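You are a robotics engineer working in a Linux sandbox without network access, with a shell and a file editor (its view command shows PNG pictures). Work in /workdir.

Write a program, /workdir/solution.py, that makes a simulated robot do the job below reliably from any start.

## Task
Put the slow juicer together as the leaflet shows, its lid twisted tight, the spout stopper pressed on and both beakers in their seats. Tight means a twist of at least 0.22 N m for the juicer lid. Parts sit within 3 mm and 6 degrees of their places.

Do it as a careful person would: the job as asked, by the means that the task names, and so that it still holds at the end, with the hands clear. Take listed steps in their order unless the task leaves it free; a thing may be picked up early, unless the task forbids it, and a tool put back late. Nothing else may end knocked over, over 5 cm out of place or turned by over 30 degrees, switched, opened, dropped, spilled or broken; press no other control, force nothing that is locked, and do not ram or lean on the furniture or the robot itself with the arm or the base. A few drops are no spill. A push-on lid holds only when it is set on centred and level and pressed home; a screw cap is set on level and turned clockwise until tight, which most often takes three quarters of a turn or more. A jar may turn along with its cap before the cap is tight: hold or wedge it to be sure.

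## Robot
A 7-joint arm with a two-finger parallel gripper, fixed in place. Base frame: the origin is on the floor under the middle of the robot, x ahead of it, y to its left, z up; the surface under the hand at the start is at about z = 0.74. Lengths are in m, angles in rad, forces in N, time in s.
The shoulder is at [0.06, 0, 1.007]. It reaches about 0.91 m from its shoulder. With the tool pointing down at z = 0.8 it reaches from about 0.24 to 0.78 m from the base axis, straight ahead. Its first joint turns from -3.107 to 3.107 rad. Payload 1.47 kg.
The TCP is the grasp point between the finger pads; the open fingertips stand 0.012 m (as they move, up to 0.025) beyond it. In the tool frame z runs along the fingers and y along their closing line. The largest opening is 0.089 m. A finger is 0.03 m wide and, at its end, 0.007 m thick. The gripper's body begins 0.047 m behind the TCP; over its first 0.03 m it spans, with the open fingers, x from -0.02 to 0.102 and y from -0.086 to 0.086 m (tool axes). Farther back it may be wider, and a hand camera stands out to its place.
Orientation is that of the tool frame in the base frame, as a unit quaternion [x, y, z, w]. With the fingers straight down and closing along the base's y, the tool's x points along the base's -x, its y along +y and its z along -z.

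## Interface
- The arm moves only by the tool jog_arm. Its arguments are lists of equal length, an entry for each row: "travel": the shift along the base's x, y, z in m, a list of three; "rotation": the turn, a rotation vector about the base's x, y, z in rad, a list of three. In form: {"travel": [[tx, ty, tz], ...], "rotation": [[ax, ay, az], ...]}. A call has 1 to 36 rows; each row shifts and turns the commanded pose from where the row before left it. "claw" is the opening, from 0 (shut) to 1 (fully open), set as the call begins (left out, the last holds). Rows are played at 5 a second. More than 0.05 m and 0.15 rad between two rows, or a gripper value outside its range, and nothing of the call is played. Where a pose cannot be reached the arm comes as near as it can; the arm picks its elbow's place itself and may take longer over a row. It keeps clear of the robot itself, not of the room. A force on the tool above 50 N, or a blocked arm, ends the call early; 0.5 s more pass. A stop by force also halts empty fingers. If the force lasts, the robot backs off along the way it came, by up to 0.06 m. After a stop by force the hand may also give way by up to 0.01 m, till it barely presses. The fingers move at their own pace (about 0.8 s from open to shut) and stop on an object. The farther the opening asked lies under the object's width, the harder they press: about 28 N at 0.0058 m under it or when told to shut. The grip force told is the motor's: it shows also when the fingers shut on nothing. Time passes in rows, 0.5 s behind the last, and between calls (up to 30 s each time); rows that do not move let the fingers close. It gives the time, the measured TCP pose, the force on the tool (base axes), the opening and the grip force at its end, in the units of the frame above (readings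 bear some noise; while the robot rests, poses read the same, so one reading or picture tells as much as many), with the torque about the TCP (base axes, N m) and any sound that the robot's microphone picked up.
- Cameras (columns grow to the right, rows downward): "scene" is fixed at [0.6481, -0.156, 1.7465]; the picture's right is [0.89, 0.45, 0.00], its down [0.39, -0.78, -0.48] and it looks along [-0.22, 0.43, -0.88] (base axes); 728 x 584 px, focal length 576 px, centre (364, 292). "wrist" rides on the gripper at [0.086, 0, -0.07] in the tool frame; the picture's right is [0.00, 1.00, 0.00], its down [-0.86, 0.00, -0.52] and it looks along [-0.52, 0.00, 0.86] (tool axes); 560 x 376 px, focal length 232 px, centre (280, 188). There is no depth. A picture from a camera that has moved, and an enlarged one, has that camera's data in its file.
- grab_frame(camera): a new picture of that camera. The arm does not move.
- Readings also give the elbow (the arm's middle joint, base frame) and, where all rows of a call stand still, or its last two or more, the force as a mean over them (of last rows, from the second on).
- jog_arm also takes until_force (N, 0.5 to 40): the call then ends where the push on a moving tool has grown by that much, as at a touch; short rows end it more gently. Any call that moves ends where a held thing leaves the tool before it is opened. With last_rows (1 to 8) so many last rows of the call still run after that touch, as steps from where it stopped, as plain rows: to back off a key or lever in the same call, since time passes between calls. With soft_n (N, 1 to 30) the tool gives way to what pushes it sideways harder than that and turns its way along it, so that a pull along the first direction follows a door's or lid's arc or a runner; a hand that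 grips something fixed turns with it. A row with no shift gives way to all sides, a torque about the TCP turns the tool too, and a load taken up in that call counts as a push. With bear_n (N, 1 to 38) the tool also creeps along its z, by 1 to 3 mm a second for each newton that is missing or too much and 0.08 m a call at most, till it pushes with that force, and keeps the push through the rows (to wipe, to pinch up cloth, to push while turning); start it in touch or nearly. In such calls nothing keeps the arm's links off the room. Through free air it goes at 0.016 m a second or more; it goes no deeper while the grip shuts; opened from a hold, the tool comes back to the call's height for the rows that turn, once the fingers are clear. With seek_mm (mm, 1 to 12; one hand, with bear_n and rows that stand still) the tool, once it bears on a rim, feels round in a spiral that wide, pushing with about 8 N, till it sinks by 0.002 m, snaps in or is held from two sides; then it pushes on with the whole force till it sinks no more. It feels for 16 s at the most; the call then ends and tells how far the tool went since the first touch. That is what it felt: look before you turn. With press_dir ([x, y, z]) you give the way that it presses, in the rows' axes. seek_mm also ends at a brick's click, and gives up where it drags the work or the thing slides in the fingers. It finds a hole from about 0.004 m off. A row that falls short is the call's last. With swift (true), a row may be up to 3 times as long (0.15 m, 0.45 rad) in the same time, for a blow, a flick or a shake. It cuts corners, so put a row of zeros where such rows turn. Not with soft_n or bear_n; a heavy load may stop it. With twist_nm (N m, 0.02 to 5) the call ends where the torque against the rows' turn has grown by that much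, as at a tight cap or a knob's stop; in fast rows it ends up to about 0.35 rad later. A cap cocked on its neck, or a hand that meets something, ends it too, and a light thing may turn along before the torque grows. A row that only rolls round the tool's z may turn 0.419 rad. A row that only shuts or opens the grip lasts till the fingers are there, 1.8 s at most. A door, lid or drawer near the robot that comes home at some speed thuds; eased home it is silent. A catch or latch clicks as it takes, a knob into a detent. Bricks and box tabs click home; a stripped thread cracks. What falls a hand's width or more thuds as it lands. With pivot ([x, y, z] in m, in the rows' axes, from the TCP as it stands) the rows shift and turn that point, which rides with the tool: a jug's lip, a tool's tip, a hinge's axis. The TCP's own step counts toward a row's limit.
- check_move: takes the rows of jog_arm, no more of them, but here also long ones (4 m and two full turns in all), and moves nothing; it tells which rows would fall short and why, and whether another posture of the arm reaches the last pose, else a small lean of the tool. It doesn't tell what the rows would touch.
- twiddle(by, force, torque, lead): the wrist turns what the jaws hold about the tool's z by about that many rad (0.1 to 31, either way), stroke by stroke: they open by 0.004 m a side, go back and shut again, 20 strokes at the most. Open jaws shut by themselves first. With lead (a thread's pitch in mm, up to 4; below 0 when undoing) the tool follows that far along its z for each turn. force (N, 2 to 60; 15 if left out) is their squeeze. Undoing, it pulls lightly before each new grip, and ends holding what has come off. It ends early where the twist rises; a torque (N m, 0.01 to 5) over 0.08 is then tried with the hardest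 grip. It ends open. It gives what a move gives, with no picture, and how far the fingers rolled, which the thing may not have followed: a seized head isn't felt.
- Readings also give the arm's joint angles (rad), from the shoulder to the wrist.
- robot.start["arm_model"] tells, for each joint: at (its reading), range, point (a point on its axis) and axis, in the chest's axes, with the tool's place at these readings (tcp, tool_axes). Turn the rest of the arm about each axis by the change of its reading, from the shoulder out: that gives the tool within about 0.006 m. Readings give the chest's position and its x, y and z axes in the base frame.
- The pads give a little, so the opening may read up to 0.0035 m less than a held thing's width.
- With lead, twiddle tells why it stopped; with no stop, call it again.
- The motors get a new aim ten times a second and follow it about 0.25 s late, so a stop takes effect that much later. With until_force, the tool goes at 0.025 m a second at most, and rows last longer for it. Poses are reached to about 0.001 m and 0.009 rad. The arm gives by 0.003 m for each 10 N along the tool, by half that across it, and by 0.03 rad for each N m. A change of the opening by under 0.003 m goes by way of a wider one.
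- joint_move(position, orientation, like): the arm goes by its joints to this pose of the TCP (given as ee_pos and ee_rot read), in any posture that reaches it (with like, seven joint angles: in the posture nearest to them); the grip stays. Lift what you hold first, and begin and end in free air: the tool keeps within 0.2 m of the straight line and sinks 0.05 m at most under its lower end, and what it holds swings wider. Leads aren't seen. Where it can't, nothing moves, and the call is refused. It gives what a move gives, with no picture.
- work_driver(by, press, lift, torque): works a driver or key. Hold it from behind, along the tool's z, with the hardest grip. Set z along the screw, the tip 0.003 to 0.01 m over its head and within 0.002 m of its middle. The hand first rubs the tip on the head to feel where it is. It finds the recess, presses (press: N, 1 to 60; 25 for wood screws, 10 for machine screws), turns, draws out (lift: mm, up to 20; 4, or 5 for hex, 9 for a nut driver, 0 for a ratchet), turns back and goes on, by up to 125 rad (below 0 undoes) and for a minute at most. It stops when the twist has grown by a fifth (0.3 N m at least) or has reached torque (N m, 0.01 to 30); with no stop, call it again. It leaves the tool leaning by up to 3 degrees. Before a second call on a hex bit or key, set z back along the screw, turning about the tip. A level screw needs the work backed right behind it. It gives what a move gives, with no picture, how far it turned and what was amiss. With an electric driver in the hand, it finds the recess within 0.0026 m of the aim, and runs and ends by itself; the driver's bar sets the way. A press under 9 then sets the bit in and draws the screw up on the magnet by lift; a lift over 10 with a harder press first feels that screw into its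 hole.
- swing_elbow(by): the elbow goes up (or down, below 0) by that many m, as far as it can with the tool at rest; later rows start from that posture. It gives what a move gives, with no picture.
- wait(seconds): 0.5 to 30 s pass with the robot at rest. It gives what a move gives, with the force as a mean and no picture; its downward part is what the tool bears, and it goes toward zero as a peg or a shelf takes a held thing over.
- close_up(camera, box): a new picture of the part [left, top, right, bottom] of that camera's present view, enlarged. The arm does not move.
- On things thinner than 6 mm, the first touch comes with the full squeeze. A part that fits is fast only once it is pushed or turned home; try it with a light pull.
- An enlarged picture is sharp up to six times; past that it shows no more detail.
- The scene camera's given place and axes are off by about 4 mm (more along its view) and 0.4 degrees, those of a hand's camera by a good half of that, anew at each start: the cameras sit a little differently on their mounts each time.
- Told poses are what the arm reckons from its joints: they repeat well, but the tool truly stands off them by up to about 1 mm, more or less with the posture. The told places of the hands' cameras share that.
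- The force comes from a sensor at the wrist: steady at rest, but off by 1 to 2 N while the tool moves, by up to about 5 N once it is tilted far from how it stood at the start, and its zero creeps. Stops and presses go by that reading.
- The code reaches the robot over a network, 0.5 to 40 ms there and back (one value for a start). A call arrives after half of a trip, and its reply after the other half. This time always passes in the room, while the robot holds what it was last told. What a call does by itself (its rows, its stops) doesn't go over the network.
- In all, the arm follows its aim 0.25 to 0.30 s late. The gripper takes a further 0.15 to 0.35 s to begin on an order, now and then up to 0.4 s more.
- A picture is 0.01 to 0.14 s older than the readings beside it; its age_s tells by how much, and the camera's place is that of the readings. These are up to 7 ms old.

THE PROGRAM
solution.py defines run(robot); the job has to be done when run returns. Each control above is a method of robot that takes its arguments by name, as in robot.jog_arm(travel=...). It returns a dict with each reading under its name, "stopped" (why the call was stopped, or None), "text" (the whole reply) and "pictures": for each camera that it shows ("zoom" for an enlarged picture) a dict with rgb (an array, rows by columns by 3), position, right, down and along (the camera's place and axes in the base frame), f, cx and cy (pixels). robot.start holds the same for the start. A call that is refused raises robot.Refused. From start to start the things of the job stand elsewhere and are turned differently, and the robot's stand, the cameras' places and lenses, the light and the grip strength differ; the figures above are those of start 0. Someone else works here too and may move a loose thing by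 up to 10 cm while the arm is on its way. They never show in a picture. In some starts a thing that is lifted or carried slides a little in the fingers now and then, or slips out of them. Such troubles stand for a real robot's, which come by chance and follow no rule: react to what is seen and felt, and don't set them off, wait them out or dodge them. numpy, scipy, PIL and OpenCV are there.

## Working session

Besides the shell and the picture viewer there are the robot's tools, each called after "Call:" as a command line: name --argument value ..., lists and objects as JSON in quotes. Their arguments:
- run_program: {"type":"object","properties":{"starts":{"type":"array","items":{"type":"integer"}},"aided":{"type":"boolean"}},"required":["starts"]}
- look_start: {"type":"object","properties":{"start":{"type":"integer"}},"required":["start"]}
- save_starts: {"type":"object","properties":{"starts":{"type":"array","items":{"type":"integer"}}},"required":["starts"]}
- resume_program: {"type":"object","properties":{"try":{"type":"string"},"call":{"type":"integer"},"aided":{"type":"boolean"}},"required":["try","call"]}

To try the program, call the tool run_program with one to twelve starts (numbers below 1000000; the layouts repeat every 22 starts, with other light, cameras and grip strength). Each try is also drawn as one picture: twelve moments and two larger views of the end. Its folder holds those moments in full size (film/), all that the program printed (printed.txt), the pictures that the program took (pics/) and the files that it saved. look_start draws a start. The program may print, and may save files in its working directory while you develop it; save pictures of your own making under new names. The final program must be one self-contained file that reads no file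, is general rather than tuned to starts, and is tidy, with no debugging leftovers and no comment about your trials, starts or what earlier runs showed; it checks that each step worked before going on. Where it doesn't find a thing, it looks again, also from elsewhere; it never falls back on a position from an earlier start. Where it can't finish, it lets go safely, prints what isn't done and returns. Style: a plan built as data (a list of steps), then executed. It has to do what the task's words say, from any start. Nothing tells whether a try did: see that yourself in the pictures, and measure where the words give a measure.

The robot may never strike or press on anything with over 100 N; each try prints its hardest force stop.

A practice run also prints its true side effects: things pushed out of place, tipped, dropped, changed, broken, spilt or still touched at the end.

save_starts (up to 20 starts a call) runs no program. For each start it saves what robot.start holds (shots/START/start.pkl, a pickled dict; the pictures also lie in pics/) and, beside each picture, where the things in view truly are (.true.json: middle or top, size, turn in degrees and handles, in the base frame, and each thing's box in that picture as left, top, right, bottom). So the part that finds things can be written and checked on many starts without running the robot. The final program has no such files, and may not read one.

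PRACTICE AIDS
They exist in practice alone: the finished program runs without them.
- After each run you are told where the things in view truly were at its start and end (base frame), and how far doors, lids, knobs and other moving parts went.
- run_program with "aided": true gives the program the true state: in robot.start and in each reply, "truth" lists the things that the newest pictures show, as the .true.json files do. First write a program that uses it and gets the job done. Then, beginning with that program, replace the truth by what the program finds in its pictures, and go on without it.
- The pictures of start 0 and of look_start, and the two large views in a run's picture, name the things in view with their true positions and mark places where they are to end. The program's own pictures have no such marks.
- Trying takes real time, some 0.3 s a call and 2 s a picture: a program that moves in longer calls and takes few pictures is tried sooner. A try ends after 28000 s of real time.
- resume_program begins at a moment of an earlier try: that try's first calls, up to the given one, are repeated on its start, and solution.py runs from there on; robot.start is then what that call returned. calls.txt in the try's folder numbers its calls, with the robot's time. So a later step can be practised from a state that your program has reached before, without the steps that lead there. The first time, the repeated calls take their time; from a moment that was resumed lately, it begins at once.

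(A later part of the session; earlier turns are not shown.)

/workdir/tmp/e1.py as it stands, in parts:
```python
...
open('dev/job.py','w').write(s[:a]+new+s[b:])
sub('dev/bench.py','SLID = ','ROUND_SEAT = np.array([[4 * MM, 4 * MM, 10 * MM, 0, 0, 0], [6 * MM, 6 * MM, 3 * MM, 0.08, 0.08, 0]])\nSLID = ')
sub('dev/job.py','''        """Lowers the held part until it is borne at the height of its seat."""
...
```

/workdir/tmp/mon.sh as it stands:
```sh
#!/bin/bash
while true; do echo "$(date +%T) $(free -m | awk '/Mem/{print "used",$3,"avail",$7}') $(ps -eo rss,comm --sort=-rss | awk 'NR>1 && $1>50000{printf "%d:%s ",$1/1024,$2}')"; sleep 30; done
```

```bash
cd /workdir; cat dev_ctx12/job.py
```

```text
# ---------------------------------------------------------------- the job

# Bearing and distance of the places on the table that the hand's camera looks down on in a search.
LOOKOUTS = [(0.75, 0.6), (0.3, 0.56), (1.2, 0.56), (0.75, 0.44), (-0.1, 0.65), (1.6, 0.65), (0.5, 0.68), (1.0, 0.68)]
SURE, GOOD, FAIR = 1.2, 1.0, 0.75  # the merit of a sighting that counts at once, after further looks, or at last
ATTEMPTS = 10
PATIENCE = 1200  # s after which a step is not begun again
TWIST = 0.38  # N m, well over what counts as tight


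class Job:
    """Does the steps of the plan; each action of the plan is a method of the same name."""

    def __init__(self, robot):
        self.arm = Arm(robot)
        self.bench = Bench()
        self.held = self.grasp = self.in_hand = None
        self.way_out = None

    # ---- moving

    @property
    def load(self):
        return (self.held, self.in_hand) if self.held else ()

    def travel(self, goal, floor=CEILING, **how):
        """Goes to a pose by a free way. Where the hand is hemmed in, it first edges toward more room."""
        gap = max(self.arm.gap, how.get("claw", 0) * FULL_GAP)
        for _ in range(3):
            way = best_way(self.bench, self.arm.aim, goal, gap, self.load, floor)
            if way is not None:
                if self.arm.follow(way, **how):
                    raise Trouble("something is in the way")
                return self.arm.raise_elbow()
            steps = [shifted(self.arm.aim, 0.025 * np.r_[side, 0.5]) for side in COMPASS]
            self.arm.line(max(steps, key=lambda T: clearance(self.bench, T, gap, self.load).min() - (not reachable(T))),
                          5 * MM, until_force=8)
        raise Trouble("there is no free way for the arm")

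    def approach(self, goal, **how):
        self.travel(goal, TABLE, until_force=8, **how)

    def hover(self, tool, height, **how):
        """Goes over this pose, with the lowest point of the hand and its load at this height."""
        points = np.r_[hand(0).surface(12 * MM), carried_by(self.load)]
        self.travel(within_reach(tool, tool[2, 3] + height - apply(tool, points)[:, 2].min()), **how)

    def overlook(self, angle, distance):
        self.travel(from_polar(angle, np.clip(distance - 0.1, 0.34, 0.58), TABLE + 0.42, lean_y=-0.54), TABLE + 0.2)

    # ---- seeing

    def look_at(self, *names, margin=0.0):
        if self.held:
            self.bench.poses[self.held] = self.arm.tool @ self.in_hand
        return self.picture([(name, self.bench.poses[name]) for name in names], margin)

    def picture(self, things, margin):
        points = np.concatenate([apply(T, PARTS[name].shape.surface(8 * MM)) for name, T in things])
        view = self.arm.look(np.concatenate([points + margin * np.r_[way, 0] for way in COMPASS[::4]]))
        if self.held:
            self.bench.poses[self.held] = view.tool @ self.in_hand
        return view

    def sightings(self, wide, name, closer=True):
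        """Where a wide view's colours suggest a standing thing: how well its edges bear that out, and its pose."""
        looks = f"{name} in stand" if PARTS[name].rest else name
        part = PARTS[looks]
        shift = max(15 * MM, part.shape.radius / 4.5)
        spans = np.array([shift, shift, 0, 0, 0, 0.25 if part.turns == 1 else 0.4])
        for guess in candidates(wide, self.bench, name):
            view = self.picture([(looks, guess)], shift) if closer else wide
            T, share = max((self.bench.fit([view], looks, guess @ upright((0, 0, 0), angle), ROUGHLY, spans)
                            for angle in (np.arange(4) * np.pi / 4 if part.turns == 2 else [0])), key=itemgetter(1))
            if name == "base" and angle_between(T, self.bench.poses.get(name, T)) > np.pi / 2:
                T = T @ HALF_TURN
            if not self.bench.is_taken(name, T):
                yield share / part.seen, levelled(T, guess[2, 3])

    def examinations(self, wide, name, visited):
        """The like for a part that may lie any way up, on the table or on other things; no place is visited twice."""
        shape, home = PARTS[name].shape, self.bench.home(name)
        places = [(apply(guess, shape.middle), 0.02) for guess in candidates(wide, self.bench, name)]
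        last = self.bench.middle(name) if name in self.bench.poses else None
        if last is not None:
            places.insert(1, (np.r_[last[:2], TABLE + 0.04], 0.05))
        if home is not None:
            over_seat = last is not None and np.linalg.norm((last - home[:3, 3])[:2]) < 0.06
            places.insert(0 if over_seat else len(places), (apply(home, shape.middle) + 0.025 * UP, 0.05))
        for middle, spread in places:
            for _ in range(2):
                if any(np.linalg.norm(middle - old) < 6 * MM for old in visited):
                    break
                visited.append(middle)
                views = []
                for tool in viewpoints(self.bench, middle, 0.19 + shape.radius):
                    self.travel(tool, claw=1.0)
                    views.append(self.arm.look(middle + (shape.radius + spread + 0.02) * np.r_[np.eye(3), -np.eye(3)]))
                merit, T = any_pose(views, self.bench, name, middle, spread) if len(views) > 1 else (0, None)
                if merit > 0.95:
                    yield merit, T
                if merit > 0.6:
                    middle, spread = apply(T, shape.middle), 0.02

    def find(self, *names):
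        """Searches for the lost ones of these things, first near where they were last, then lying any way up."""
        def lost():
            return sorted((name for name in names if name in self.bench.lost), key=self.bench.fallen.__contains__)

        def accept(name, bar):
            merit, T = max((s for s in seen[name] if not self.bench.is_taken(name, s[1])), key=MERIT, default=(0, None))
            if merit >= bar:
                self.bench.found(name, T)
            return merit >= bar

        last = [self.bench.middle(name) for name in lost() if name in self.bench.poses]
        seen, visited = {name: [] for name in names}, {name: [] for name in names}
        for _ in range(2):
            for looks, lookout in enumerate([(bearing(p), span(p)) for p in last] + LOOKOUTS):
                if not lost():
                    return
                self.overlook(*lookout)
                wide = self.arm.look()
                for name in lost():
                    fallen = name in self.bench.fallen
                    guesses = self.examinations(wide, name, visited[name]) if fallen else self.sightings(wide, name)
                    for merit, T in guesses:
                        seen[name].append((merit, T))
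                        if merit >= SURE:
                            break
                    accept(name, np.interp(looks, (0, 4), (SURE, GOOD)))
            for name in lost():
                if PARTS[name].grips and name not in self.bench.fallen:
                    self.bench.fallen.add(name)
                    seen[name].clear()
                elif not accept(name, FAIR):
                    raise Trouble(f"the {name} is nowhere to be seen")

    def track(self, view, name, shift):
        """Updates a loose thing from a view; gives how far it stands from where it was thought to be.

        One view tells less of a lying part than the three did that found it, so it counts only if the part has moved.
        """
        old, points = self.bench.poses[name], PARTS[name].shape.surface(8 * MM)
        looks = f"{name} in stand" if self.bench.is_in_stand(name) else name
        T, share = self.bench.fit([view], looks, old, ON_TABLE, np.array([shift, shift, 0, 0, 0, 0.2]))
        moved = np.linalg.norm(apply(T, points) - apply(old, points), axis=1).max()
        if share < (0.85 if standing(old) else 0.6) * PARTS[looks].seen or (moved > 6 * MM and not standing(old)):
            self.bench.lose(name)
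            self.find(name)
            return np.inf
        if not standing(old):
            return 0
        self.bench.move(name, T)
        return moved

    def is_unchanged(self, name, margin, slack):
        """Tells whether a part and the things round it are still where they were seen, and finds those that are not."""
        self.bench.review(self.arm.overview(), name)
        moved = self.track(self.look_at(name, margin=margin), name, 0.8 * slack)
        unchanged = moved < slack and not self.bench.lost
        self.find(*WANTED)
        return unchanged

    def check_hold(self, view):
        """Measures how the part sits in the fingers: it slides downward, and it may swing, above all in a pinch."""
        closing, steep, T = view.tool[:3, 1], self.grasp.steep, view.tool @ self.in_hand
        level = unit(np.cross(UP, closing))
        frame = pose(apply(view.tool, [0, 0, fingertip(self.arm.gap) - self.grasp.pivot]),
                     np.c_[level, closing, np.cross(level, closing)])

        def fit(start, sigmas, shifts, turns):
            found = self.bench.fit([view], self.held, start, sigmas, np.r_[np.multiply(shifts, MM), turns], frame)
            risen = not steep and (found[0] @ self.grasp.pose - view.tool)[2, 3] > 4 * MM
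            return self.bench.fit([view], self.held, start, sigmas, frame=frame) if risen else found

        if self.grasp.pinch:
            searches = [((2, 0, 12), (0, 0.8, 0.15)), ((0, 1, 12), (0.06, 0, 0.15)), ((2, 1, 1), (0.03, 0.15, 0.06))]
            for shifts, turns in searches[not steep:]:
                T, share = fit(T, SWUNG, shifts, turns)
        else:
            slid = fit(T, SLID + np.eye(6)[0] * steep * MM, (2 * steep, 0, max(12, self.grasp.depth / MM)), (0, 0, 0))
            swung = fit(T, SWUNG, (2, 0, 12), (0, 0.8 if steep else 0.15, 0))
            doubt = 0.12 if steep else 0.12 + angle_between(T, swung[0])
            T, share = swung if swung[1] > slid[1] + doubt else slid
        seen = share >= 0.7 * PARTS[self.held].seen
        if seen:
            self.in_hand, self.bench.poses[self.held] = inverse(view.tool) @ T, T
        return seen

    def check_seat(self, step):
        """Tells whether the part is seen in its seat, in doubt from two sides, and notes where it is seen."""
        name, part = step.part, PARTS[step.part]
        home = self.bench.poses[name] = nearest_turn(name, self.bench.seat(step), self.bench.poses[name])
        views = []
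        for sigmas, shift in ((IN_SEAT, 0), (NEAR_SEAT, 4 * MM)):
            if views:
                roll = polar(self.arm.aim)[5]
                self.hover(straight_over(home, roll - np.copysign(1.8, roll)),
                           max(self.bench.top(), home[2, 3] + part.shape.height) + 0.03)
            views.append(self.look_at(name, step.carrier))
            T, share = self.bench.fit(views, name, home, sigmas, np.array([shift, shift, 6 * MM + shift, 0, 0, 0]))
            off = np.linalg.norm(apply(T, part.shape.middle) - apply(home, part.shape.middle))
            self.note("seated", (inverse(home) @ T)[:3, 3], f"lean {np.degrees(lean_of(T)):.1f} share {share:.2f}")
            if share >= 0.8 * part.seen and off < 2 * MM + shift / 4 and angle_between(home, T) < 0.08:
                self.bench.poses[name] = levelled(T, home[2, 3])
                return True
        self.bench.poses[name] = T
        if share < 0.8 * part.seen:
            self.bench.fell(name, home)
        return False

    # ---- handling

    def holds(self):
        if not self.held or self.arm.gap < 1 * MM:
            return False
        return abs(self.arm.gap + 1 * MM - self.grasp.width) < 3.5 * MM + 0.05 * self.grasp.width * self.grasp.steep

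    def take_hold(self, name, grasp, T):
        """Goes down round the part from just over it and shuts the fingers."""
        self.way_out = self.arm.aim
        self.arm.line(backed(T @ grasp.pose, grasp, 6 * MM))
        if self.arm.line(T @ grasp.pose, 4 * MM, until_force=5):
            self.bench.fell(name, T)
            raise Trouble(f"the fingers met something on their way round the {name}")
        self.arm.claw(0)
        self.held, self.grasp, self.in_hand = name, grasp, inverse(self.arm.tool) @ T
        self.in_hand[1, 3] = inverse(grasp.pose)[1, 3]
        if not self.holds():
            raise Trouble(f"the fingers did not close on the {name}")

    def let_go(self):
        self.bench.poses[self.held] = self.arm.tool @ self.in_hand
        self.held = self.way_out = None
        self.arm.claw(self.grasp.opening)
        self.arm.line(backed(self.arm.aim, self.grasp, 15 * MM), 0.01)

    def pick(self, name, grasp, T, rise):
        """Looks twice on the way to the part and lifts it; tells whether all stayed as it had been seen."""
        low, high = PARTS[name].shape.heights(T)
        self.bench.tried[name].append(T @ grasp.pose)
        self.bench.poses[name] = T
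        self.hover(T @ grasp.pose, max(CEILING, high + 0.025), claw=grasp.opening / FULL_GAP)
        if not self.is_unchanged(name, 20 * MM, 15 * MM):
            return False
        T = nearest_turn(name, self.bench.poses[name], T)
        self.approach(backed(T @ grasp.pose, grasp, 15 * MM))
        if not self.is_unchanged(name, 5 * MM, 5 * MM):
            return False
        self.take_hold(name, grasp, nearest_turn(name, self.bench.poses[name], T))
        self.way_out = None
        if low < TABLE + 8 * MM:
            self.arm.line(shifted(self.arm.aim, LIFT * UP), 0.012)
        elif self.arm.line(shifted(self.arm.aim, max(LIFT, rise) * UP), 5 * MM, until_force=10):
            self.let_go()
            self.bench.fell(name, self.bench.poses[name])
            raise Trouble(f"the {name} is stuck")
        if not self.holds():
            raise Trouble(f"the {name} slipped out of the fingers")
        return True

    def fetch(self, step):
        """Picks a part up to bring it to its seat; where no grasp serves for both, it is righted or moved first."""
        name, rise = step.part, step.entry * MM + 5 * MM
        for _ in range(ATTEMPTS):
            self.find(name)
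            choices = seating_grasps(name, self.bench.poses[name])
            grasp, T = best_grasp(self.bench, name, choices, [(self.bench.seat(step), rise)])
            if grasp is None:
                self.move_aside(name, rise)
            elif self.pick(name, grasp, T, rise):
                return
        raise Trouble(f"the {name} could not be picked up for its seat")

    def move_aside(self, name, rise):
        grasp, T = best_grasp(self.bench, name, moving_grasps(name))
        if grasp is None and PARTS[name].shape.radius < 0.03:
            grasp, T = best_grasp(self.bench, name, skew_grasps(name, self.bench.poses[name]))
        if grasp is None:
            self.bench.fell(name, self.bench.poses[name])
            raise Trouble(f"there is no way to grasp the {name}")
        if self.pick(name, grasp, T, rise):
            self.put_aside()

    def put_aside(self):
        """Sets the held part down on a free spot of the table, as upright as the grasp allows."""
        name = self.held
        for _ in range(3):
            grasp = self.grasp._replace(pose=inverse(self.in_hand))
            grasp = grasp if rank_of(name, grasp) <= rank_of(name, self.grasp) else self.grasp
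            spot, before = best_spot(self.bench, name, grasp), self.in_hand
            self.hover(spot @ grasp.pose, TABLE + 0.07)
            seen = self.check_hold(self.look_at(name, margin=0.025 * grasp.steep))
            if angle_between(before, self.in_hand) < 0.15:
                break
        tool = spot @ grasp.pose
        drop = PARTS[name].shape.heights(tool @ self.in_hand)[0] - TABLE
        self.approach(shifted(tool, (max(-drop, 0) + 15 * MM) * UP))
        self.arm.line(shifted(tool, -(drop + 8 * MM) * UP), 2.5 * MM, until_force=4)
        self.let_go()
        T = self.bench.poses[name]
        if seen and standing(T) and not (grasp.steep or PARTS[name].rest):
            self.bench.poses[name] = levelled(T, TABLE)
        else:
            self.bench.fell(name, T)

    def bring(self, step):
        """Brings the held part just over its seat; gives the pose that it has at home."""
        name, rise, missed = step.part, step.entry * MM + 5 * MM, 0
        for _ in range(ATTEMPTS):
            _, home = best_pose(self.bench, name, self.grasp._replace(pose=inverse(self.in_hand)),
                                turnings(name, self.bench.seat(step)), rise)
            if home is None:
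                raise Trouble(f"the {name} cannot be brought to its seat in this grasp")
            self.hover(home @ inverse(self.in_hand), max(home[2, 3] + rise + 0.02, TABLE + 0.1))
            view = self.look_at(name, "base")
            if not self.check_hold(view):
                raise Trouble(f"the {name} does not sit in the fingers as it should")
            if self.track(view, "base", 8 * MM) > 10 * MM:
                continue
            home = nearest_turn(name, self.bench.seat(step), home)
            self.approach(shifted(home, rise * UP) @ inverse(self.in_hand))
            view = self.look_at(name, step.carrier)
            self.check_hold(view)
            T, share = self.bench.fit([view], step.carrier, self.bench.poses[step.carrier], ON_CARRIER,
                                      np.array([2 * MM, 2 * MM, 0, 0, 0, 0.05]))
            if share >= 0.7 * PARTS[step.carrier].seen:
                self.bench.move(step.carrier, T)
                home = nearest_turn(name, self.bench.seat(step), home)
                self.arm.settle(shifted(home, rise * UP) @ inverse(self.in_hand))
                self.way_out = self.arm.aim
                return home
            missed += 1
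            if missed == 3 and step.carrier in self.bench.carriers:
                self.bench.fell(step.carrier, self.bench.poses[step.carrier])
                break
        raise Trouble(f"the seat of the {name} does not stay where it was seen")

    def height_over(self, home):
        return (self.arm.tool @ self.in_hand)[2, 3] - home[2, 3]

    def lower(self, home, force):
        goal = shifted(self.arm.aim, -(self.height_over(home) + 8 * MM) * UP)
        return self.arm.line(goal, 2.5 * MM, until_force=force)

    def wiggle(self):
        """Feels for the seat in a small spiral, bearing down lightly."""
        start, share = self.arm.aim, np.linspace(0, 1, 29)[1:]
        radii, angles = 1.8 * MM * np.sin(np.pi * share ** 1.5), 7 * np.pi * share
        rows = [shifted(start, [r * np.cos(a), r * np.sin(a), 0]) for r, a in zip(radii, angles)]
        self.arm.follow(rows + [start] * 4, bear_n=3, press_dir=[0, 0, -1])

    def insert(self, step, home):
        """Lowers the held part until it is borne at the height of its seat."""
        self.bench.tried[step.part].append(home @ inverse(self.in_hand))
        for slack in (2 * MM, 2 * MM, 5 * MM):
            touched = self.lower(home, 4)
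            self.note("lowered", self.height_over(home))
            if abs(self.height_over(home)) > 2 * MM:
                self.check_hold(self.look_at(step.part))
            if touched and self.height_over(home) <= slack:
                return
            if touched:
                self.wiggle()
        raise Trouble(f"the {step.part} does not go into its seat")

    def confirm(self, step):
        if not self.check_seat(step):
            raise Trouble(f"the {step.part} is not seen in its seat")
        self.bench.carriers[step.part] = step.carrier

    def recover(self, keep):
        """After trouble: counts a part that left the fingers as lost, backs out, and sets down what is not kept."""
        if self.held and not self.holds():
            self.bench.fell(self.held, self.arm.tool @ self.in_hand)
            self.held = None
            self.arm.claw(self.grasp.opening)
        if self.held in self.bench.carriers:
            self.let_go()
        if self.way_out is not None:
            way_out, self.way_out = self.way_out, None
            self.arm.line(way_out, 6 * MM)
        if self.held and not keep:
            self.put_aside()

    # ---- the steps

    def limber_up(self, _):
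        """Turns the last joint back from the end of its range."""
        roll = self.arm.reading["joint angles"][6]
        self.arm.line(self.arm.aim @ upright((0, 0, 0), np.clip(roll, -1.8, 1.8) - roll))
        self.arm.raise_elbow()

    def spot(self, step):
        """Finds a tall thing with the scene camera, so that the arm can keep clear of it from the first move on."""
        name, overview = step.part, self.arm.overview()
        self.bench.edge = table_edge(overview)
        self.bench.review(overview)
        merit, T = max(self.sightings(overview, name, closer=False), key=MERIT, default=(0, None))
        if merit < FAIR:
            return self.find(name)
        self.bench.found(name, T)
        self.overlook(bearing(T[:3, 3]), 0.6)
        T, share = self.bench.fit([self.arm.look()], name, T, ON_TABLE, np.array([0.025, 0.025, 0, 0, 0, 0.06]))
        if share >= PARTS[name].seen:
            self.bench.move(name, T)

    def measure(self, step):
        """Finds the camera's true place on its mount, and which way round the base stands, from four views of it."""
        name, views, poses = step.part, [], []
        self.find(name)
        T = self.bench.poses[name]
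        for roll, height in ((-2.2, 0.20), (-0.75, 0.18), (0.75, 0.24), (2.2, 0.18)):
            self.hover(straight_over(T, roll), TABLE + height, claw=1.0)
            views.append(self.look_at(name, margin=0.01))
            place, share = self.bench.fit(views[-1:], name, T, ANYHOW, np.array([0.01, 0.01, 0.008, 0, 0, 0.04]))
            poses.append(place)
            if share < PARTS[name].seen:
                self.bench.lost.add(name)
                raise Trouble(f"the {name} is no longer where it was seen")
        misfit, correction, T = min((calibrate(views, PARTS[name].shape, [place @ way for place in poses], T @ way)
                                     for way in (np.eye(4), HALF_TURN)), key=itemgetter(0))
        self.note("calibrated", misfit, correction[:3, 3])
        if misfit > 0.4 * MM:
            self.bench.lost.add(name)
            raise Trouble(f"the views of the {name} do not agree")
        self.arm.correction = correction
        self.bench.move(name, T)

    def survey(self, _):
        self.find(*WANTED)

    def set_in(self, step):
        self.find("base", step.part)
        if not (self.held or self.bench.is_home(step.part)):
            self.fetch(step)
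        if self.held:
            self.insert(step, self.bring(step))
            self.let_go()
        self.confirm(step)

    def press_on(self, step):
        """A harder push than needed would lever the bowl up, so the force grows only until the snap is heard."""
        self.find("base")
        if not self.held:
            self.fetch(step)
        home = self.bring(step)
        self.arm.heard = ""
        for force in (4, 6, 9, 13):
            self.lower(home, force)
            self.note("pressed", self.height_over(home), self.arm.heard.strip())
            if "snap" in self.arm.heard.split("pop")[-1]:
                break
            self.wiggle()
        else:
            raise Trouble(f"the {step.part} does not snap on")
        self.let_go()
        self.confirm(step)
        if "snap" not in self.arm.heard.split("pop")[-1]:
            del self.bench.carriers[step.part]
            raise Trouble(f"the {step.part} came loose again")

    def tighten(self, step):
        """Turns the part clockwise, stroke by stroke, until the twist is reached with the part down in its seat."""
        self.find(step.part)
        if apart(self.bench.poses[step.part], self.bench.seat(step)) > 7 * MM:
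            self.set_in(seating(step.part))
        self.bench.carriers[step.part] = step.carrier
        for _ in range(12):
            grasp, T, angle = best_stroke(self.bench, step.part)
            self.travel(backed(T @ grasp.pose, grasp, 15 * MM), TABLE, claw=grasp.opening / FULL_GAP)
            idle = self.arm.twist
            self.take_hold(step.part, grasp, T)
            tight = False
            for share in np.diff(np.linspace(0, angle, int(angle / 0.8) + 2)):
                axis = upright((self.arm.aim @ self.in_hand)[:3, 3])
                rows = [nudged(self.arm.aim, np.r_[0, 0, 0, 0, 0, -a], axis) for a in np.linspace(0, share, 15)[1:]]
                tight = self.arm.follow(rows, bear_n=6, press_dir=[0, 0, -1],
                                        twist_nm=float(np.clip(TWIST - (self.arm.twist - idle), 0.08, TWIST)))
                self.note("twist", tight, self.height_over(self.bench.seat(step)), self.arm.twist - idle)
                if tight:
                    break
            self.let_go()
            if tight:
                if not self.check_seat(step):
                    raise Trouble(f"the {step.part} binds before it is down")
                return
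        raise Trouble(f"the {step.part} does not get tight")

    def stand_clear(self, _):
        if self.held:
            self.arm.line(shifted(self.arm.aim, -(self.arm.aim[2, 3] - TABLE) * UP), 5 * MM, until_force=4)
            self.let_go()
        self.overlook(*LOOKOUTS[0])


def carry_out(job, step, errors):
    """Does a step and tells whether it got done. After trouble it starts again, with its carrier if that came off."""
    began = job.arm.time
    for attempt in range(ATTEMPTS):
        if job.arm.time > began + PATIENCE:
            break
        upset = step.carrier in job.bench.fallen
        try:
            if step is not PLAN[-1] or attempt < 2:
                job.recover(keep=attempt % 2 == 1 and not upset)
            if upset and not carry_out(job, seating(step.carrier), errors):
                break
            getattr(job, step.action.replace(" ", "_"))(step)
            return True
        except errors as trouble:
            print(f"{step.action} {step.part}: {trouble}")
    return False


def run(robot):
    job, errors = Job(robot), (Trouble, robot.Refused, ValueError)
    for done, step in enumerate(PLAN):
        if not carry_out(job, step, errors):
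            carry_out(job, PLAN[-1], errors)
            print("Not done:", "; ".join(f"{s.action} {s.part}" for s in PLAN[done:-1]))
            return
    print("The juicer is put together.")
```

```bash
cd /workdir; cp dev_ctx12/job.py dev/job.py; sed -i "s#sub('dev/#sub('#" tmp/e1.py; PYTHONPATH=. python tmp/e1.py; diff -r dev dev_ctx12 | grep -c '^[<>]'; cat tmp/rp.py; cat build.sh; cat sub.py
```

```text
69
exec(open('/workdir/tmp/h.py').read())
for rs,n,name,*rest in pickle.load(open('tmp/second.pkl','rb')):
    run,start=rs.split('_start'); d=loadfit(int(run),int(n),start); b=Bench(); b.poses=d['poses']; b.lost=set(WANTED)-set(b.poses)
    home=d['T']; part=PARTS[name]; out=[]; t=time.time()
    for sp in ROUND_SEAT:
        T,s=b.fit(d['views'],name,home,NEAR_SEAT,sp); axis=np.array([np.zeros(3),part.shape.middle])
        out.append('%.2f off %.1f ang %.1f'%(s,1e3*np.linalg.norm(apply(T,axis)-apply(home,axis),axis=1).max(),np.degrees(angle_between(T,home))))
    print(rs,name,len(d['views']),' | '.join(out),'true tilt',rest[2],'%.0fs'%(time.time()-t))
exec(open('/workdir/tmp/s118.py').read().split("rep('first'")[0].split('\n',1)[1])
for sp in ROUND_SEAT: rep('118',*b.fit(V,name,home,NEAR_SEAT,sp))
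#!/bin/bash
# usage: build.sh            -> final build ;  build.sh dev [RESUME_STATE|-] [LASTSTEP] -> logging build
cd /workdir/dev; python -c "print('\n\n\n'.join(open(f+'.py').read().strip() for f in 'head geom vision parts plan arm bench hunt ways job'.split()))" > /tmp/sol.py
if [ "$1" = dev ]; then cat spy.py aid.py >> /tmp/sol.py; r=None; [ -n "$2" ] && [ "$2" != - ] && r="'$(realpath /workdir/$2)'"; echo "RESUME = $r; LASTSTEP = ${3:-99}" >> /tmp/sol.py
else sed -i '/self\.note(/d' /tmp/sol.py; fi
cp /tmp/sol.py /workdir/solution.py; python /workdir/lint.py; wc -l /workdir/solution.py
def sub(f,a,b):
    f='/workdir/dev/'+f; s=open(f).read(); assert s.count(a)==1,(f,a,s.count(a)); open(f,'w').write(s.replace(a,b))
def between(f,a,b,new):
    f='/workdir/dev/'+f; s=open(f).read(); i=s.index(a); j=s.index(b,i+1) if b else len(s); open(f,'w').write(s[:i]+new+s[j:])
```

```bash
cd /workdir; cat dev/bench.py; cat dev/plan.py
```

```text
# ---------------------------------------------------------------- what is known of the table

ON_TABLE = np.array([10 * MM, 10 * MM, 0.5 * MM, 0, 0, 0.1])
ON_CARRIER = np.array([3 * MM, 3 * MM, 1 * MM, 0.003, 0.003, 0.02])
ROUGHLY = np.array([20 * MM, 20 * MM, 4 * MM, 0, 0, 0.2])
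ANYHOW = np.array([10 * MM, 10 * MM, 10 * MM, 0.01, 0.01, 0.1])
ANY_WAY_UP = np.array([10 * MM, 10 * MM, 10 * MM, 0.3, 0.3, 0.3])
IN_SEAT = np.array([0.6 * MM, 0.6 * MM, 3 * MM, 0.02, 0.02, 0.05])
NEAR_SEAT = np.array([5 * MM, 5 * MM, 5 * MM, 0.1, 0.1, 0.1])
ROUND_SEAT = np.array([[4 * MM, 4 * MM, 10 * MM, 0, 0, 0], [6 * MM, 6 * MM, 3 * MM, 0.08, 0.08, 0]])
SLID = np.array([0.2 * MM, 0.3 * MM, 3 * MM, 0.003, 0.004, 0.01])
SWUNG = np.array([0.7 * MM, 0.5 * MM, 3 * MM, 0.03, 0.03, 0.02])


class Bench:
    """The poses of the things, which of them is seated on which, which have to be looked for and which fell."""

    def __init__(self):
        self.poses = {}
        self.carriers = {}
        self.lost = set(WANTED)
        self.fallen = set()
        self.tried = {name: [] for name in PARTS}
        self.edge = None
        self.bare = 0

    def riders(self, name):
        return [n for rider, carrier in self.carriers.items() if carrier == name for n in (rider, *self.riders(rider))]

    def move(self, name, T):
        """Gives a thing a new pose; what is seated on it goes along, and so does a stand that it has not left."""
        for rider in ["stand"] if self.is_in_stand(name) else self.riders(name):
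            self.poses[rider] = T @ inverse(self.poses[name]) @ self.poses[rider]
        self.poses[name] = T

    def found(self, name, T):
        self.move(name, T)
        if PARTS[name].rest and name not in self.fallen:
            self.poses["stand"] = shifted(T, -PARTS[name].rest * MM * UP)
        self.lost.discard(name)
        self.fallen.discard(name)

    def lose(self, name):
        """Notes that a thing is no longer where it was seen."""
        self.lost.add(name)
        if not standing(self.poses[name]) or self.poses[name][2, 3] > TABLE + 8 * MM:
            self.fallen.add(name)

    def fell(self, name, T):
        """Notes that a thing lies somewhere near T, any way up."""
        self.poses[name] = T
        self.carriers.pop(name, None)
        self.lost.add(name)
        self.fallen.add(name)

    def middle(self, name):
        return apply(self.poses[name], PARTS[name].shape.middle)

    def margin(self, point):
        """How far inside the table's edge a point lies."""
        return cv2.pointPolygonTest(self.edge, (float(point[0]), float(point[1])), True)

    def seat(self, step):
        carrier = self.poses[step.carrier]
        return upright(apply(carrier, np.array([step.seat[0], 0, step.seat[1]]) * MM), yaw_of(carrier))

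    def home(self, name):
        """The seat of a part, if what carries it is in place."""
        step = seating(name)
        return self.seat(step) if step.carrier in ("base", *self.carriers) else None

    def hollows(self, name):
        """What a part may have dropped into: its own seat, and the cups that stand on the table or the base."""
        cups = [self.poses[cup] for cup in CUPS if cup not in {name, *self.lost} and standing(self.poses[cup])
                and self.carriers.get(cup, "base") == "base"]
        return [T for T in (self.home(name), *cups) if T is not None]

    def is_in_stand(self, name):
        return (name not in self.lost and "stand" in self.poses
                and apart(self.poses[name], self.poses["stand"]) < (PARTS[name].rest + 0.1) * MM)

    def is_home(self, name):
        home = nearest_turn(name, self.home(name), self.poses[name])
        return apart(home, self.poses[name]) < 2 * MM and angle_between(home, self.poses[name]) < 0.06

    def review(self, overview, *without):
        """Counts a loose thing as lost when the scene camera shows table in its place that it has not shown before."""
        table = cv2.blur(colour_maps(overview)["table"], (3, 3))
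        for name in (set(self.poses) & set(WANTED)) - {*self.carriers, *without}:
            pixels = projected(overview, self.poses[name][None], PARTS[name].shape.surface(8 * MM))
            self.note(name, np.mean(sample(table - self.bare, pixels) > 0.5))
            if np.mean(sample(table - self.bare, pixels) > 0.5) > 0.15:
                self.lose(name)
        self.bare = np.maximum(self.bare, table)

    def things(self, *without):
        return [(PARTS[name].shape, T) for name, T in self.poses.items() if name not in {*without, *self.lost}]

    def is_taken(self, name, T):
        """Tells whether a thing at this pose would lie mostly within another."""
        skin = apply(T, PARTS[name].shape.surface(max(4 * MM, PARTS[name].shape.radius / 12)))
        return any(np.mean(shape.distance(apply(inverse(place), skin)) < 0.7 * MM) > 0.5
                   for shape, place in self.things(name, *self.riders(name)))

    def top(self):
        """The height of the juicer as far as it is built."""
        return max(self.poses[n][2, 3] + PARTS[n].shape.height for n in ["base", *self.carriers])

    def rooms(self, points, radii, *without):
        """The room between these balls and each thing near them; less of it is needed over the table."""
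        rooms = [0.05 if "table" in without else 2 * (points[:, 2] - radii - TABLE).min()]
        low, high = points.min(0) - 0.1, points.max(0) + 0.1
        for shape, T in self.things(*without):
            middle = apply(T, shape.middle)
            if np.linalg.norm(middle - np.clip(middle, low, high)) < shape.radius:
                local = apply(inverse(T), points)
                near = np.all(np.abs(local - shape.middle) < shape.half + radii[:, None] + 0.04, 1)
                if near.any():
                    rooms.append((shape.distance(local[near]) - radii[near]).min())
        return np.array(rooms)

    def relief(self, margin, *without):
        """A function that gives the height of what stands within this margin of each point."""
        heights, cell = np.full((320, 320), TABLE, np.float32), 5 * MM

        def cells(points):
            return tuple(np.clip((points[:, :2] + 0.4) / cell, 0, 319).astype(int).T)

        for shape, T in self.things(*without):
            points = apply(T, shape.surface(cell))
            np.maximum.at(heights, cells(points), points[:, 2])
        heights = cv2.dilate(heights, cv2.getStructuringElement(cv2.MORPH_ELLIPSE, (2 * int(margin / cell) + 1,) * 2))
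        return lambda points: heights[cells(points)]

    def fit(self, views, name, T, sigmas, spans=np.zeros(6), frame=None):
        """Where the views show a thing near T, and the share of its edges that they show there."""
        part = PARTS[name]
        if frame is None:
            frame = T if standing(T) else pose(apply(T, part.shape.middle))
            sigmas, spans = (np.r_[v[:5], v[5] * (part.turns < 24 or not standing(T))] for v in (sigmas, spans))
        for view in views:
            view.blinds = self.things(*name.split(" in "))
        kept = refine(views, part.shape, T, frame, sigmas)
        starts, step = search(views, part.shape, T, frame, spans) if np.any(spans) else ((), 0)
        others = [refine(views, part.shape, start, frame, sigmas, (2 * step, 1.2 * MM, 0.7 * MM)) for start in starts]
        return max([kept, *others], key=lambda fit: fit[1] + 0.02 * (fit is kept))

# ---------------------------------------------------------------- the plan

# A grip closes on a width, with the fingertips at one height of the part, which ends at the other. With a radius it
# pinches a wall there. The wall may slope outward; a slope of 180 degrees takes the part from its foot.
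# spare: the room at each open finger. past: how far the pads may reach past the part's axis.
Grip = namedtuple("Grip", "width tip end radius slope spare past azimuths", defaults=(0, 0, 7, 31, (0,)))
# A hold closes along one axis of the part, round a point (x, z), from any side; the fingertips go past that point.
Hold = namedtuple("Hold", "axis x z past")
# seen: the share of its edges that a picture has to show. grips: how it is taken as it stands, the surest way first.
# righting, holds: how it is taken once it has fallen over.
# tilts: how it can be put down on the table, the handiest way first. turns: how many ways round it fits its seat.
# rest: how high it stands over the table in its stand. reversible: both of its ends are alike.
Part = namedtuple("Part", "shape colours seen grips righting holds tilts turns rest reversible",
                  defaults=((), (), (), (0,), 24, 0, False))
# seat: the part's place on its carrier (x, z). entry: how far over that it first meets other parts.
Step = namedtuple("Step", "action part carrier seat entry", defaults=(None, None, None))

BOWL_WALL = [side + angle for angle in range(-75, 76, 15) for side in (0, 180)]
BEAKER_GRIPS = ([Grip(71, 45, 80)],
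                [Grip(71, 48, 80), Grip(66, 28, 0, slope=180)],
                [Hold("y", 0, 42, 10), Hold("z", 22, 40, 8)], (0, 87, 180))
PARTS = {
    "base": Part(BASE, ["cream", "black"], 0.42, turns=1),
    "leaflet": Part(LEAFLET, ["print"], 0.7, turns=1),
    "stand": Part(STAND, ["paper"], 0.5, turns=2),
    "gate in stand": Part(GATE_IN_STAND, ["yellow"], 0.45, turns=2),
    "pulp beaker": Part(PULP_BEAKER, ["black"], 0.6, *BEAKER_GRIPS),
    "juice beaker": Part(JUICE_BEAKER, ["teal"], 0.42, *BEAKER_GRIPS),
    "sieve": Part(SIEVE, ["green"], 0.55, [Grip(58.8, 22.7, 31)],
                  [Grip(76, 29, 12, slope=180, spare=6)],
                  [Hold("y", 0, 20, 10), Hold("z", 18, 15, 8)], (0, 50, 60, 72, 180)),
    "bowl": Part(BOWL, ["teal", "black"], 0.35, [Grip(5.8, 27, 55, radius=50, azimuths=BOWL_WALL)],
                 [], [Hold("y", -75, 10, 8), Hold("y", 80, 8, 8)], (0, 35, 50, 180), turns=1),
    "stopper": Part(STOPPER, ["orange"], 0.55, [Grip(20.8, 5, 19, spare=6)],
                    [Grip(20.8, 2, 20, past=8.4), Grip(20.8, 18, 0, slope=180, past=8.4)],
                    [Hold("y", 0, 10, 7), Hold("z", 0, 10, 7)], (0, 90, 180)),
    "gate": Part(GATE, ["yellow"], 0.6, [Grip(26, 21.5, 36, spare=6), Grip(4, 22, 36, azimuths=(90,))],
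                 [Grip(26, 10, 36, spare=5, past=0.9), Grip(4, 20, 36, past=11, azimuths=(90,))],
                 [Hold("y", 0, 18, 1), Hold("z", 0, 18, 1)], (0, 90), turns=2, rest=4, reversible=True),
    "ring": Part(RING, ["red"], 0.55, [Grip(32, 4.5, 12, spare=3.5), Grip(32, 6, 12, spare=2.5)],
                 [Grip(32, 1.5, 12, past=14)],
                 [Hold("y", 0, 8, 4), Hold("y", 10, 8, 4), Hold("z", 8, 6, 6)], (0, 90), reversible=True),
    "cage": Part(CAGE, ["green", "green"], 0.42, [Grip(6.8, 53, 66, radius=43.6, spare=5)],
                 [Grip(6.8, 47, 66, radius=43.6), Grip(10.5, 15, 0, radius=41.8, slope=180)],
                 [Hold("z", 40, 33, 8)], (0, 90, 180)),
    "basket": Part(BASKET, ["black", "black"], 0.5, [Grip(81.4, 68.5, 82)],
                   [Grip(81.4, 58, 82), Grip(66, 25, 0, slope=180)],
                   [Hold("y", 0, 44, 10), Hold("z", 26, 41, 8)], (0, 80, 180)),
    "auger": Part(AUGER, ["brown", "brown"], 0.36, [Grip(17.2, 69.5, 83)],
                  [Grip(17.2, 67.5, 83)], [Hold("y", 0, 83, 7), Hold("y", 0, 24, 8)], (0, 84)),
    "lid": Part(LID, ["teal"], 0.38, [Grip(40, 68, 100)],
                [Grip(40, 68, 100), Grip(6.7, 24, 0, radius=53.6, slope=180)],
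                [Hold("y", 0, 82, 10)], (0, 94, 132, 180)),
    "hopper": Part(HOPPER, ["cream"], 0.55, [Grip(5, 25, 40, radius=29.6, slope=41, spare=5)],
                   [Grip(48.4, 13, 0, slope=180)], [Hold("y", 0, -1, 10)], (0, 63, 75, 180)),
    "pusher": Part(PUSHER, ["black"], 0.5, [Grip(21.8, 62, 85, spare=5)],
                   [Grip(21.8, 56, 85, past=20), Grip(28.8, 28, 0, slope=180, past=14)],
                   [Hold("y", 0, 26, 8), Hold("y", 0, 68, 7)], (0, 84, 180)),
}
CUPS = ("pulp beaker", "juice beaker", "sieve", "bowl", "cage", "basket", "hopper")

PLAN = [
    Step("limber up", "the arm"),
    Step("spot", "leaflet"),
    Step("measure", "base"),
    Step("survey", "the table"),
    Step("set in", "pulp beaker", "base", (-106.3, 13), 3),
    Step("set in", "juice beaker", "base", (106.3, 13), 3),
    Step("set in", "sieve", "juice beaker", (0, 62), 18),
    Step("set in", "bowl", "base", (0, 115), 36),
    Step("press on", "stopper", "bowl", (85.9, 15.8), 11),
    Step("set in", "gate", "bowl", (-86.8, 4), 18),
    Step("set in", "ring", "bowl", (0, 5.3), 50),
    Step("set in", "cage", "bowl", (0, 5.3), 50),
    Step("set in", "basket", "bowl", (0, 5.3), 66),
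    Step("set in", "auger", "basket", (0, 14), 68),
    Step("set in", "lid", "bowl", (0, 51.5), 52),
    Step("tighten", "lid", "bowl", (0, 47.4)),
    Step("set in", "hopper", "lid", (0, 85.5), 15),
    Step("set in", "pusher", "hopper", (0, -27.3), 68),
    Step("stand clear", "of the juicer"),
]
WANTED = [name for name in PARTS if any(step.part == name for step in PLAN)]


def seating(name):
    """The step that brings a part to its seat."""
    return next(step for step in PLAN if step.part == name)
```

```bash
cd /workdir; ./build.sh; awk 'length>120' solution.py; cp solution.py tmp/final_d.py; cp tmp/final_c.py solution.py; cat tmp/h.py; time python tmp/rp.py
```

```text
2066 /workdir/solution.py
exec(open('/workdir/tmp/pl.py').read().split("if __name__")[0])
def fixb(b):
    b.tried={n:[] for n in PARTS}; return b
def loadany(run,start,n):
    d=loadfit(run,n,start,'any'); b=Bench(); b.__dict__.update(d['bench']); d['b']=fixb(b); return d
025_start55 gate 2 0.84 off 1.8 ang 0.9 | 0.84 off 1.8 ang 0.9 true tilt 0 1s
025_start56 stopper 2 0.73 off 2.5 ang 1.3 | 0.73 off 2.5 ang 1.3 true tilt 0 1s
025_start60 ring 2 0.71 off 2.2 ang 1.4 | 0.70 off 2.2 ang 1.4 true tilt 180 1s
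026_start62 auger 2 0.66 off 2.2 ang 0.6 | 0.54 off 1.1 ang 0.8 true tilt 0 1s
027_start69 gate 2 0.62 off 1.4 ang 1.8 | 0.61 off 1.5 ang 0.4 true tilt 180 0s
028_start74 ring 2 0.73 off 2.3 ang 1.7 | 0.69 off 2.1 ang 1.3 true tilt 0 1s
031_start85 hopper 2 0.53 off 3.8 ang 0.6 | 0.53 off 3.8 ang 0.5 true tilt 0 1s
035_start98 gate 2 0.72 off 1.2 ang 0.5 | 0.72 off 1.2 ang 0.5 true tilt 0 0s
036_start100 stopper 2 0.67 off 0.6 ang 0.7 | 0.67 off 0.6 ang 0.7 true tilt 0 1s
036_start54 stopper 2 0.65 off 1.2 ang 1.3 | 0.65 off 1.2 ang 1.3 true tilt 0 1s
036_start54 gate 2 0.67 off 0.4 ang 1.1 | 0.67 off 0.4 ang 1.1 true tilt 0 0s
041_start113 pulp beaker 2 0.45 off 4.5 ang 1.0 | 0.67 off 4.3 ang 3.9 true tilt 4 1s
base [410.01 537.81 739.71] 0.639716625213623
118 share 0.37 foot [0.67 0.28 6.04] mid [0.77 0.48 6.04] lean 0.3
118 share 0.48 foot [ 1.06 -5.27  2.39] mid [ 0.72 -2.4   2.29] lean 4.1
real	0m9.578s
user	0m9.631s
sys	0m0.229s
```

```bash
cd /workdir; cat dev/spy.py dev/aid.py; cat lg.sh c.sh; ls; ps aux | grep -c mon.sh
```

```text
import pickle, time, os, traceback
np.set_printoptions(precision=2, suppress=True, linewidth=200)
CAP = 3600; T0 = time.time(); LAST = {'n': 0, 'truth': {}, 'fit': 0}
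LOG = open('log.txt', 'w')
def log(*a): print(*a, file=LOG, flush=True)
_print = print
def print(*a, **k):
    _print(*a, **k)
    if 'file' not in k: _print(*a, file=LOG, flush=True)
class Spy:
    def __init__(s, r): s.r = r; s.start = r.start; s.Refused = r.Refused
    def __getattr__(s, k):
        f = getattr(s.r, k)
        def g(**a):
            if time.time() - T0 > CAP: raise SystemError('real-time cap')
            r = f(**a); LAST['n'] += 1
            if r.get('pictures') and 'truth' in r: LAST['truth'] = _truth(r)
            if k not in ('wait', 'close_up', 'grab_frame', 'check_move'):
                o = ' '.join(f'{x}={a[x]:.2f}' if isinstance(a[x], float) else f'{x}={a[x]}' for x in a if x not in ('travel', 'rotation', 'orientation', 'like', 'position'))
                extra = [l for l in r['text'].split('\n') if not l.startswith(('stops so far', 'hardest press', 't:', 'ee_', 'wrist_f', 'moment', 'finger_', 'joint', 'elbow', 'stopped', 'heard', 'chest', 'mean force')) and l.strip()]
                log(f"  #{LAST['n']} {k[:5]} t={r['t']} n={len(a.get('travel', []))} {o}", (np.array(r['ee_pos']) * 1e3).round(1).tolist(), 'F', r['wrist_force'], 'M', r['moment'], 'gap', round(r['finger_gap'] * 1e3, 1), r['finger_force'], 'q37', r['joint angles'][2], r['joint angles'][6], ('HEARD ' + str(r['heard'])) if r.get('heard') else '', 'STOP ' + r['stopped'][11:60] if r['stopped'] else '', ('XTRA ' + ' | '.join(extra)[:200]) if extra else '')
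            return r
        return g
def _note(self, *a): log('   ', *[x * 1e3 if isinstance(x, np.ndarray) and abs(x).max() < 1.0 else round(x * 1e3, 2) if isinstance(x, float) else x for x in a])
Job.note = _note
_fit = Bench.fit
def _spyfit(self, views, name, T, sigmas, spans=np.zeros(6), frame=None):
    t = time.time(); T2, share = _fit(self, views, name, T, sigmas, spans, frame); LAST['fit'] += 1
    fr = T if frame is None else frame; d = inverse(fr) @ T2 @ inverse(T) @ fr
    e = LAST['truth'].get(name.split(' in ')[0]); tr = ''
    f1 = lambda a: '[' + ' '.join(f'{x:.1f}' for x in a) + ']'
    if e: tr = f"err {f1((apply(T2, PARTS[name].shape.middle) - e['centre']) * 1e3)} tilt {e['tilt']}/{np.degrees(lean_of(T2)):.1f}" + (f" yaw {e['yaw']}/{np.degrees(yaw_of(T2)):.1f}" if PARTS[name].turns < 24 else '')
    log(f"  fit{LAST['fit']} {name} {share:.2f} d", f1(d[:3, 3] * 1e3), f1(np.degrees(rotvec(d[:3, :3]))), 'at', f1((T2[:3, 3] - TABLE * UP) * 1e3), f'{time.time()-t:.1f}s', tr)
    v = views[-1]
    im = np.ascontiguousarray(np.clip(255 * (v.rgb / np.percentile(v.rgb, 99.5)) ** 0.7, 0, 255).astype(np.uint8)[..., ::-1])
    p, _ = v.trace(PARTS[name].shape, T2)
    for u in v.project(apply(T2, p)): cv2.circle(im, (int(u[0] * 16), int(u[1] * 16)), 12, (255, 0, 255), -1, cv2.LINE_AA, 4)
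    cv2.putText(im, f"{LAST['fit']} {name} {share:.2f}", (4, 16), 0, 0.5, (0, 255, 255), 1)
    cv2.imwrite(f"fit{LAST['fit']:03d}.jpg", im, [cv2.IMWRITE_JPEG_QUALITY, 88])
    pickle.dump(dict(views=[dict(rgb=v.rgb.astype(np.uint8), told=v.told, camera=v.camera, f=v.f, centre=v.centre, gap=LAST.get('gap')) for v in views], name=name, T=T, T2=T2, share=share, sigmas=sigmas, spans=spans, frame=frame, poses=dict(self.poses), truth=LAST['truth']), open(f"fit{LAST['fit']:03d}.pkl", 'wb'))
    return T2, share
Bench.fit = _spyfit
_look = Arm.look
def _spylook(self, points=None):
    v = _look(self, points); LAST['gap'] = self.gap
    if points is None: pickle.dump(dict(views=[dict(rgb=v.rgb.astype(np.uint8), told=v.told, camera=v.camera, f=v.f, centre=v.centre, gap=self.gap)], truth=LAST['truth']), open(f"wide{LAST['n']:03d}.pkl", 'wb')); log(f"  wide{LAST['n']:03d}")
    return v
Arm.look = _spylook
def _pack(v): return dict(rgb=v.rgb.astype(np.uint8), told=v.told, camera=v.camera, f=v.f, centre=v.centre, gap=LAST.get('gap'))
_any = any_pose
def any_pose(views, bench, name, middle, spread):
    t = time.time(); Bench.fit = _fit
    try: merit, T = _any(views, bench, name, middle, spread)
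    finally: Bench.fit = _spyfit
    LAST['fit'] += 1; e = LAST['truth'].get(name.split(' in ')[0]); tr = ''
    if T is None: log(f"  any{LAST['fit']:03d} {name} nothing at", (middle * 1e3).round())
    else:
        if e: tr = f"err {((apply(T, PARTS[name].shape.middle) - e['centre']) * 1e3).round(1)} true tilt {e['tilt']}"
        log(f"  any{LAST['fit']:03d} {name} merit {merit:.2f} at {((apply(T, PARTS[name].shape.middle) - TABLE * UP) * 1e3).round()} tilt {np.degrees(lean_of(T)):.1f} {time.time() - t:.0f}s {tr}")
    pickle.dump(dict(views=[_pack(v) for v in views], name=name, middle=middle, spread=spread, T2=np.eye(4) if T is None else T, share=merit, bench=bench.__dict__, truth=LAST['truth']), open(f"any{LAST['fit']:03d}.pkl", 'wb'))
    return merit, T
def _bnote(self, name, share):
    if share > 0.06: log(f"    review {name} {share:.2f}")
Bench.note = _bnote
_overview = Arm.overview
def _spyoverview(self):
    v = _overview(self); cv2.imwrite(f"scene{LAST['n']:03d}.jpg", v.rgb[..., ::-1].astype(np.uint8), [cv2.IMWRITE_JPEG_QUALITY, 92]); return v
Arm.overview = _spyoverview

TRUE = {'juicer base':'base','juice beaker':'juice beaker','pulp beaker':'pulp beaker','juice sieve':'sieve','juicer bowl':'bowl','pulp gate':'gate','sealing ring':'ring','wiper cage':'cage','strainer basket':'basket','juicer auger':'auger','feed hopper':'hopper','food pusher':'pusher','spout stopper':'stopper','juicer lid':'lid','small drying stand':'stand','slow juicer leaflet':'leaflet'}
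def _truth(reply):
    t = reply.get('truth') or []
    t = t['things'] if isinstance(t, dict) else t
    return {TRUE[e['name']]: e for e in t if e['name'] in TRUE}
_carry = carry_out
def carry_out(job, step, errors):
    k = PLAN.index(step)
    if RESUME and 'done' not in LAST:
        st = pickle.load(open(RESUME, 'rb'))
        if k < st['step']: return True
        LAST['done'] = 1; LAST['n'] += st['n']; job.arm.correction = st['corr']; job.bench.__dict__.update(st['bench'])
    if k > LASTSTEP: return True
    log('==', k, step.action, step.part, 'call', LAST['n'], job.arm.reading['t'], round(time.time()-T0))
    pickle.dump(dict(step=k, n=LAST['n'], corr=job.arm.correction, bench=job.bench.__dict__), open(f'state{k}.pkl', 'wb'))
    return _carry(job, step, errors)
_run = run
def run(robot):
    robot = Spy(robot)
    if RESUME:
        robot.start = {**robot.wait(seconds=0.5), 'pictures': robot.grab_frame(camera='wrist')['pictures']}
    try: _run(robot)
    except SystemError: print('CAP')
    except Exception: traceback.print_exc(file=__import__('sys').stdout)
    print('real', round(time.time()-T0))
#!/bin/bash
# lg.sh run_start (e.g. 15_7) [from-pattern] [count] [width]: compact log
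f=/workdir/runs/$(printf %03d ${1%_*})_start${1#*_}/log.txt
if [ -n "$2" ]; then grep -A${3:-30} -m1 -- "$2" $f | cut -c1-${4:-210}; else grep -E "^[^ ]|fit|STOP|XTRA|HEARD|^    |wide" $f | cut -c1-150; fi
#!/bin/bash
# filter: compact log lines
grep -vE "^  wide|^--" | sed -E 's/jog_a //; s/ M \[[^]]*\]//; s/q37 [-0-9.]+ [-0-9.]+//; s/the force on the tool changed.*/touch/; s/ [0-9.]+s err/ err/; s/press_dir=\[0, 0, -1\] //; s/,//g; s/ +/ /g' | cut -c1-${1:-140}
build.sh
c.sh
dev
dev_ctx10
dev_ctx11
dev_ctx12
dev_ctx3a
dev_ctx4
dev_ctx5
dev_ctx6
dev_ctx8
dev_ctx9
lg.sh
lint.py
mont.py
pics
runs
shots
solution.py
start0
sub.py
tmp
2
```

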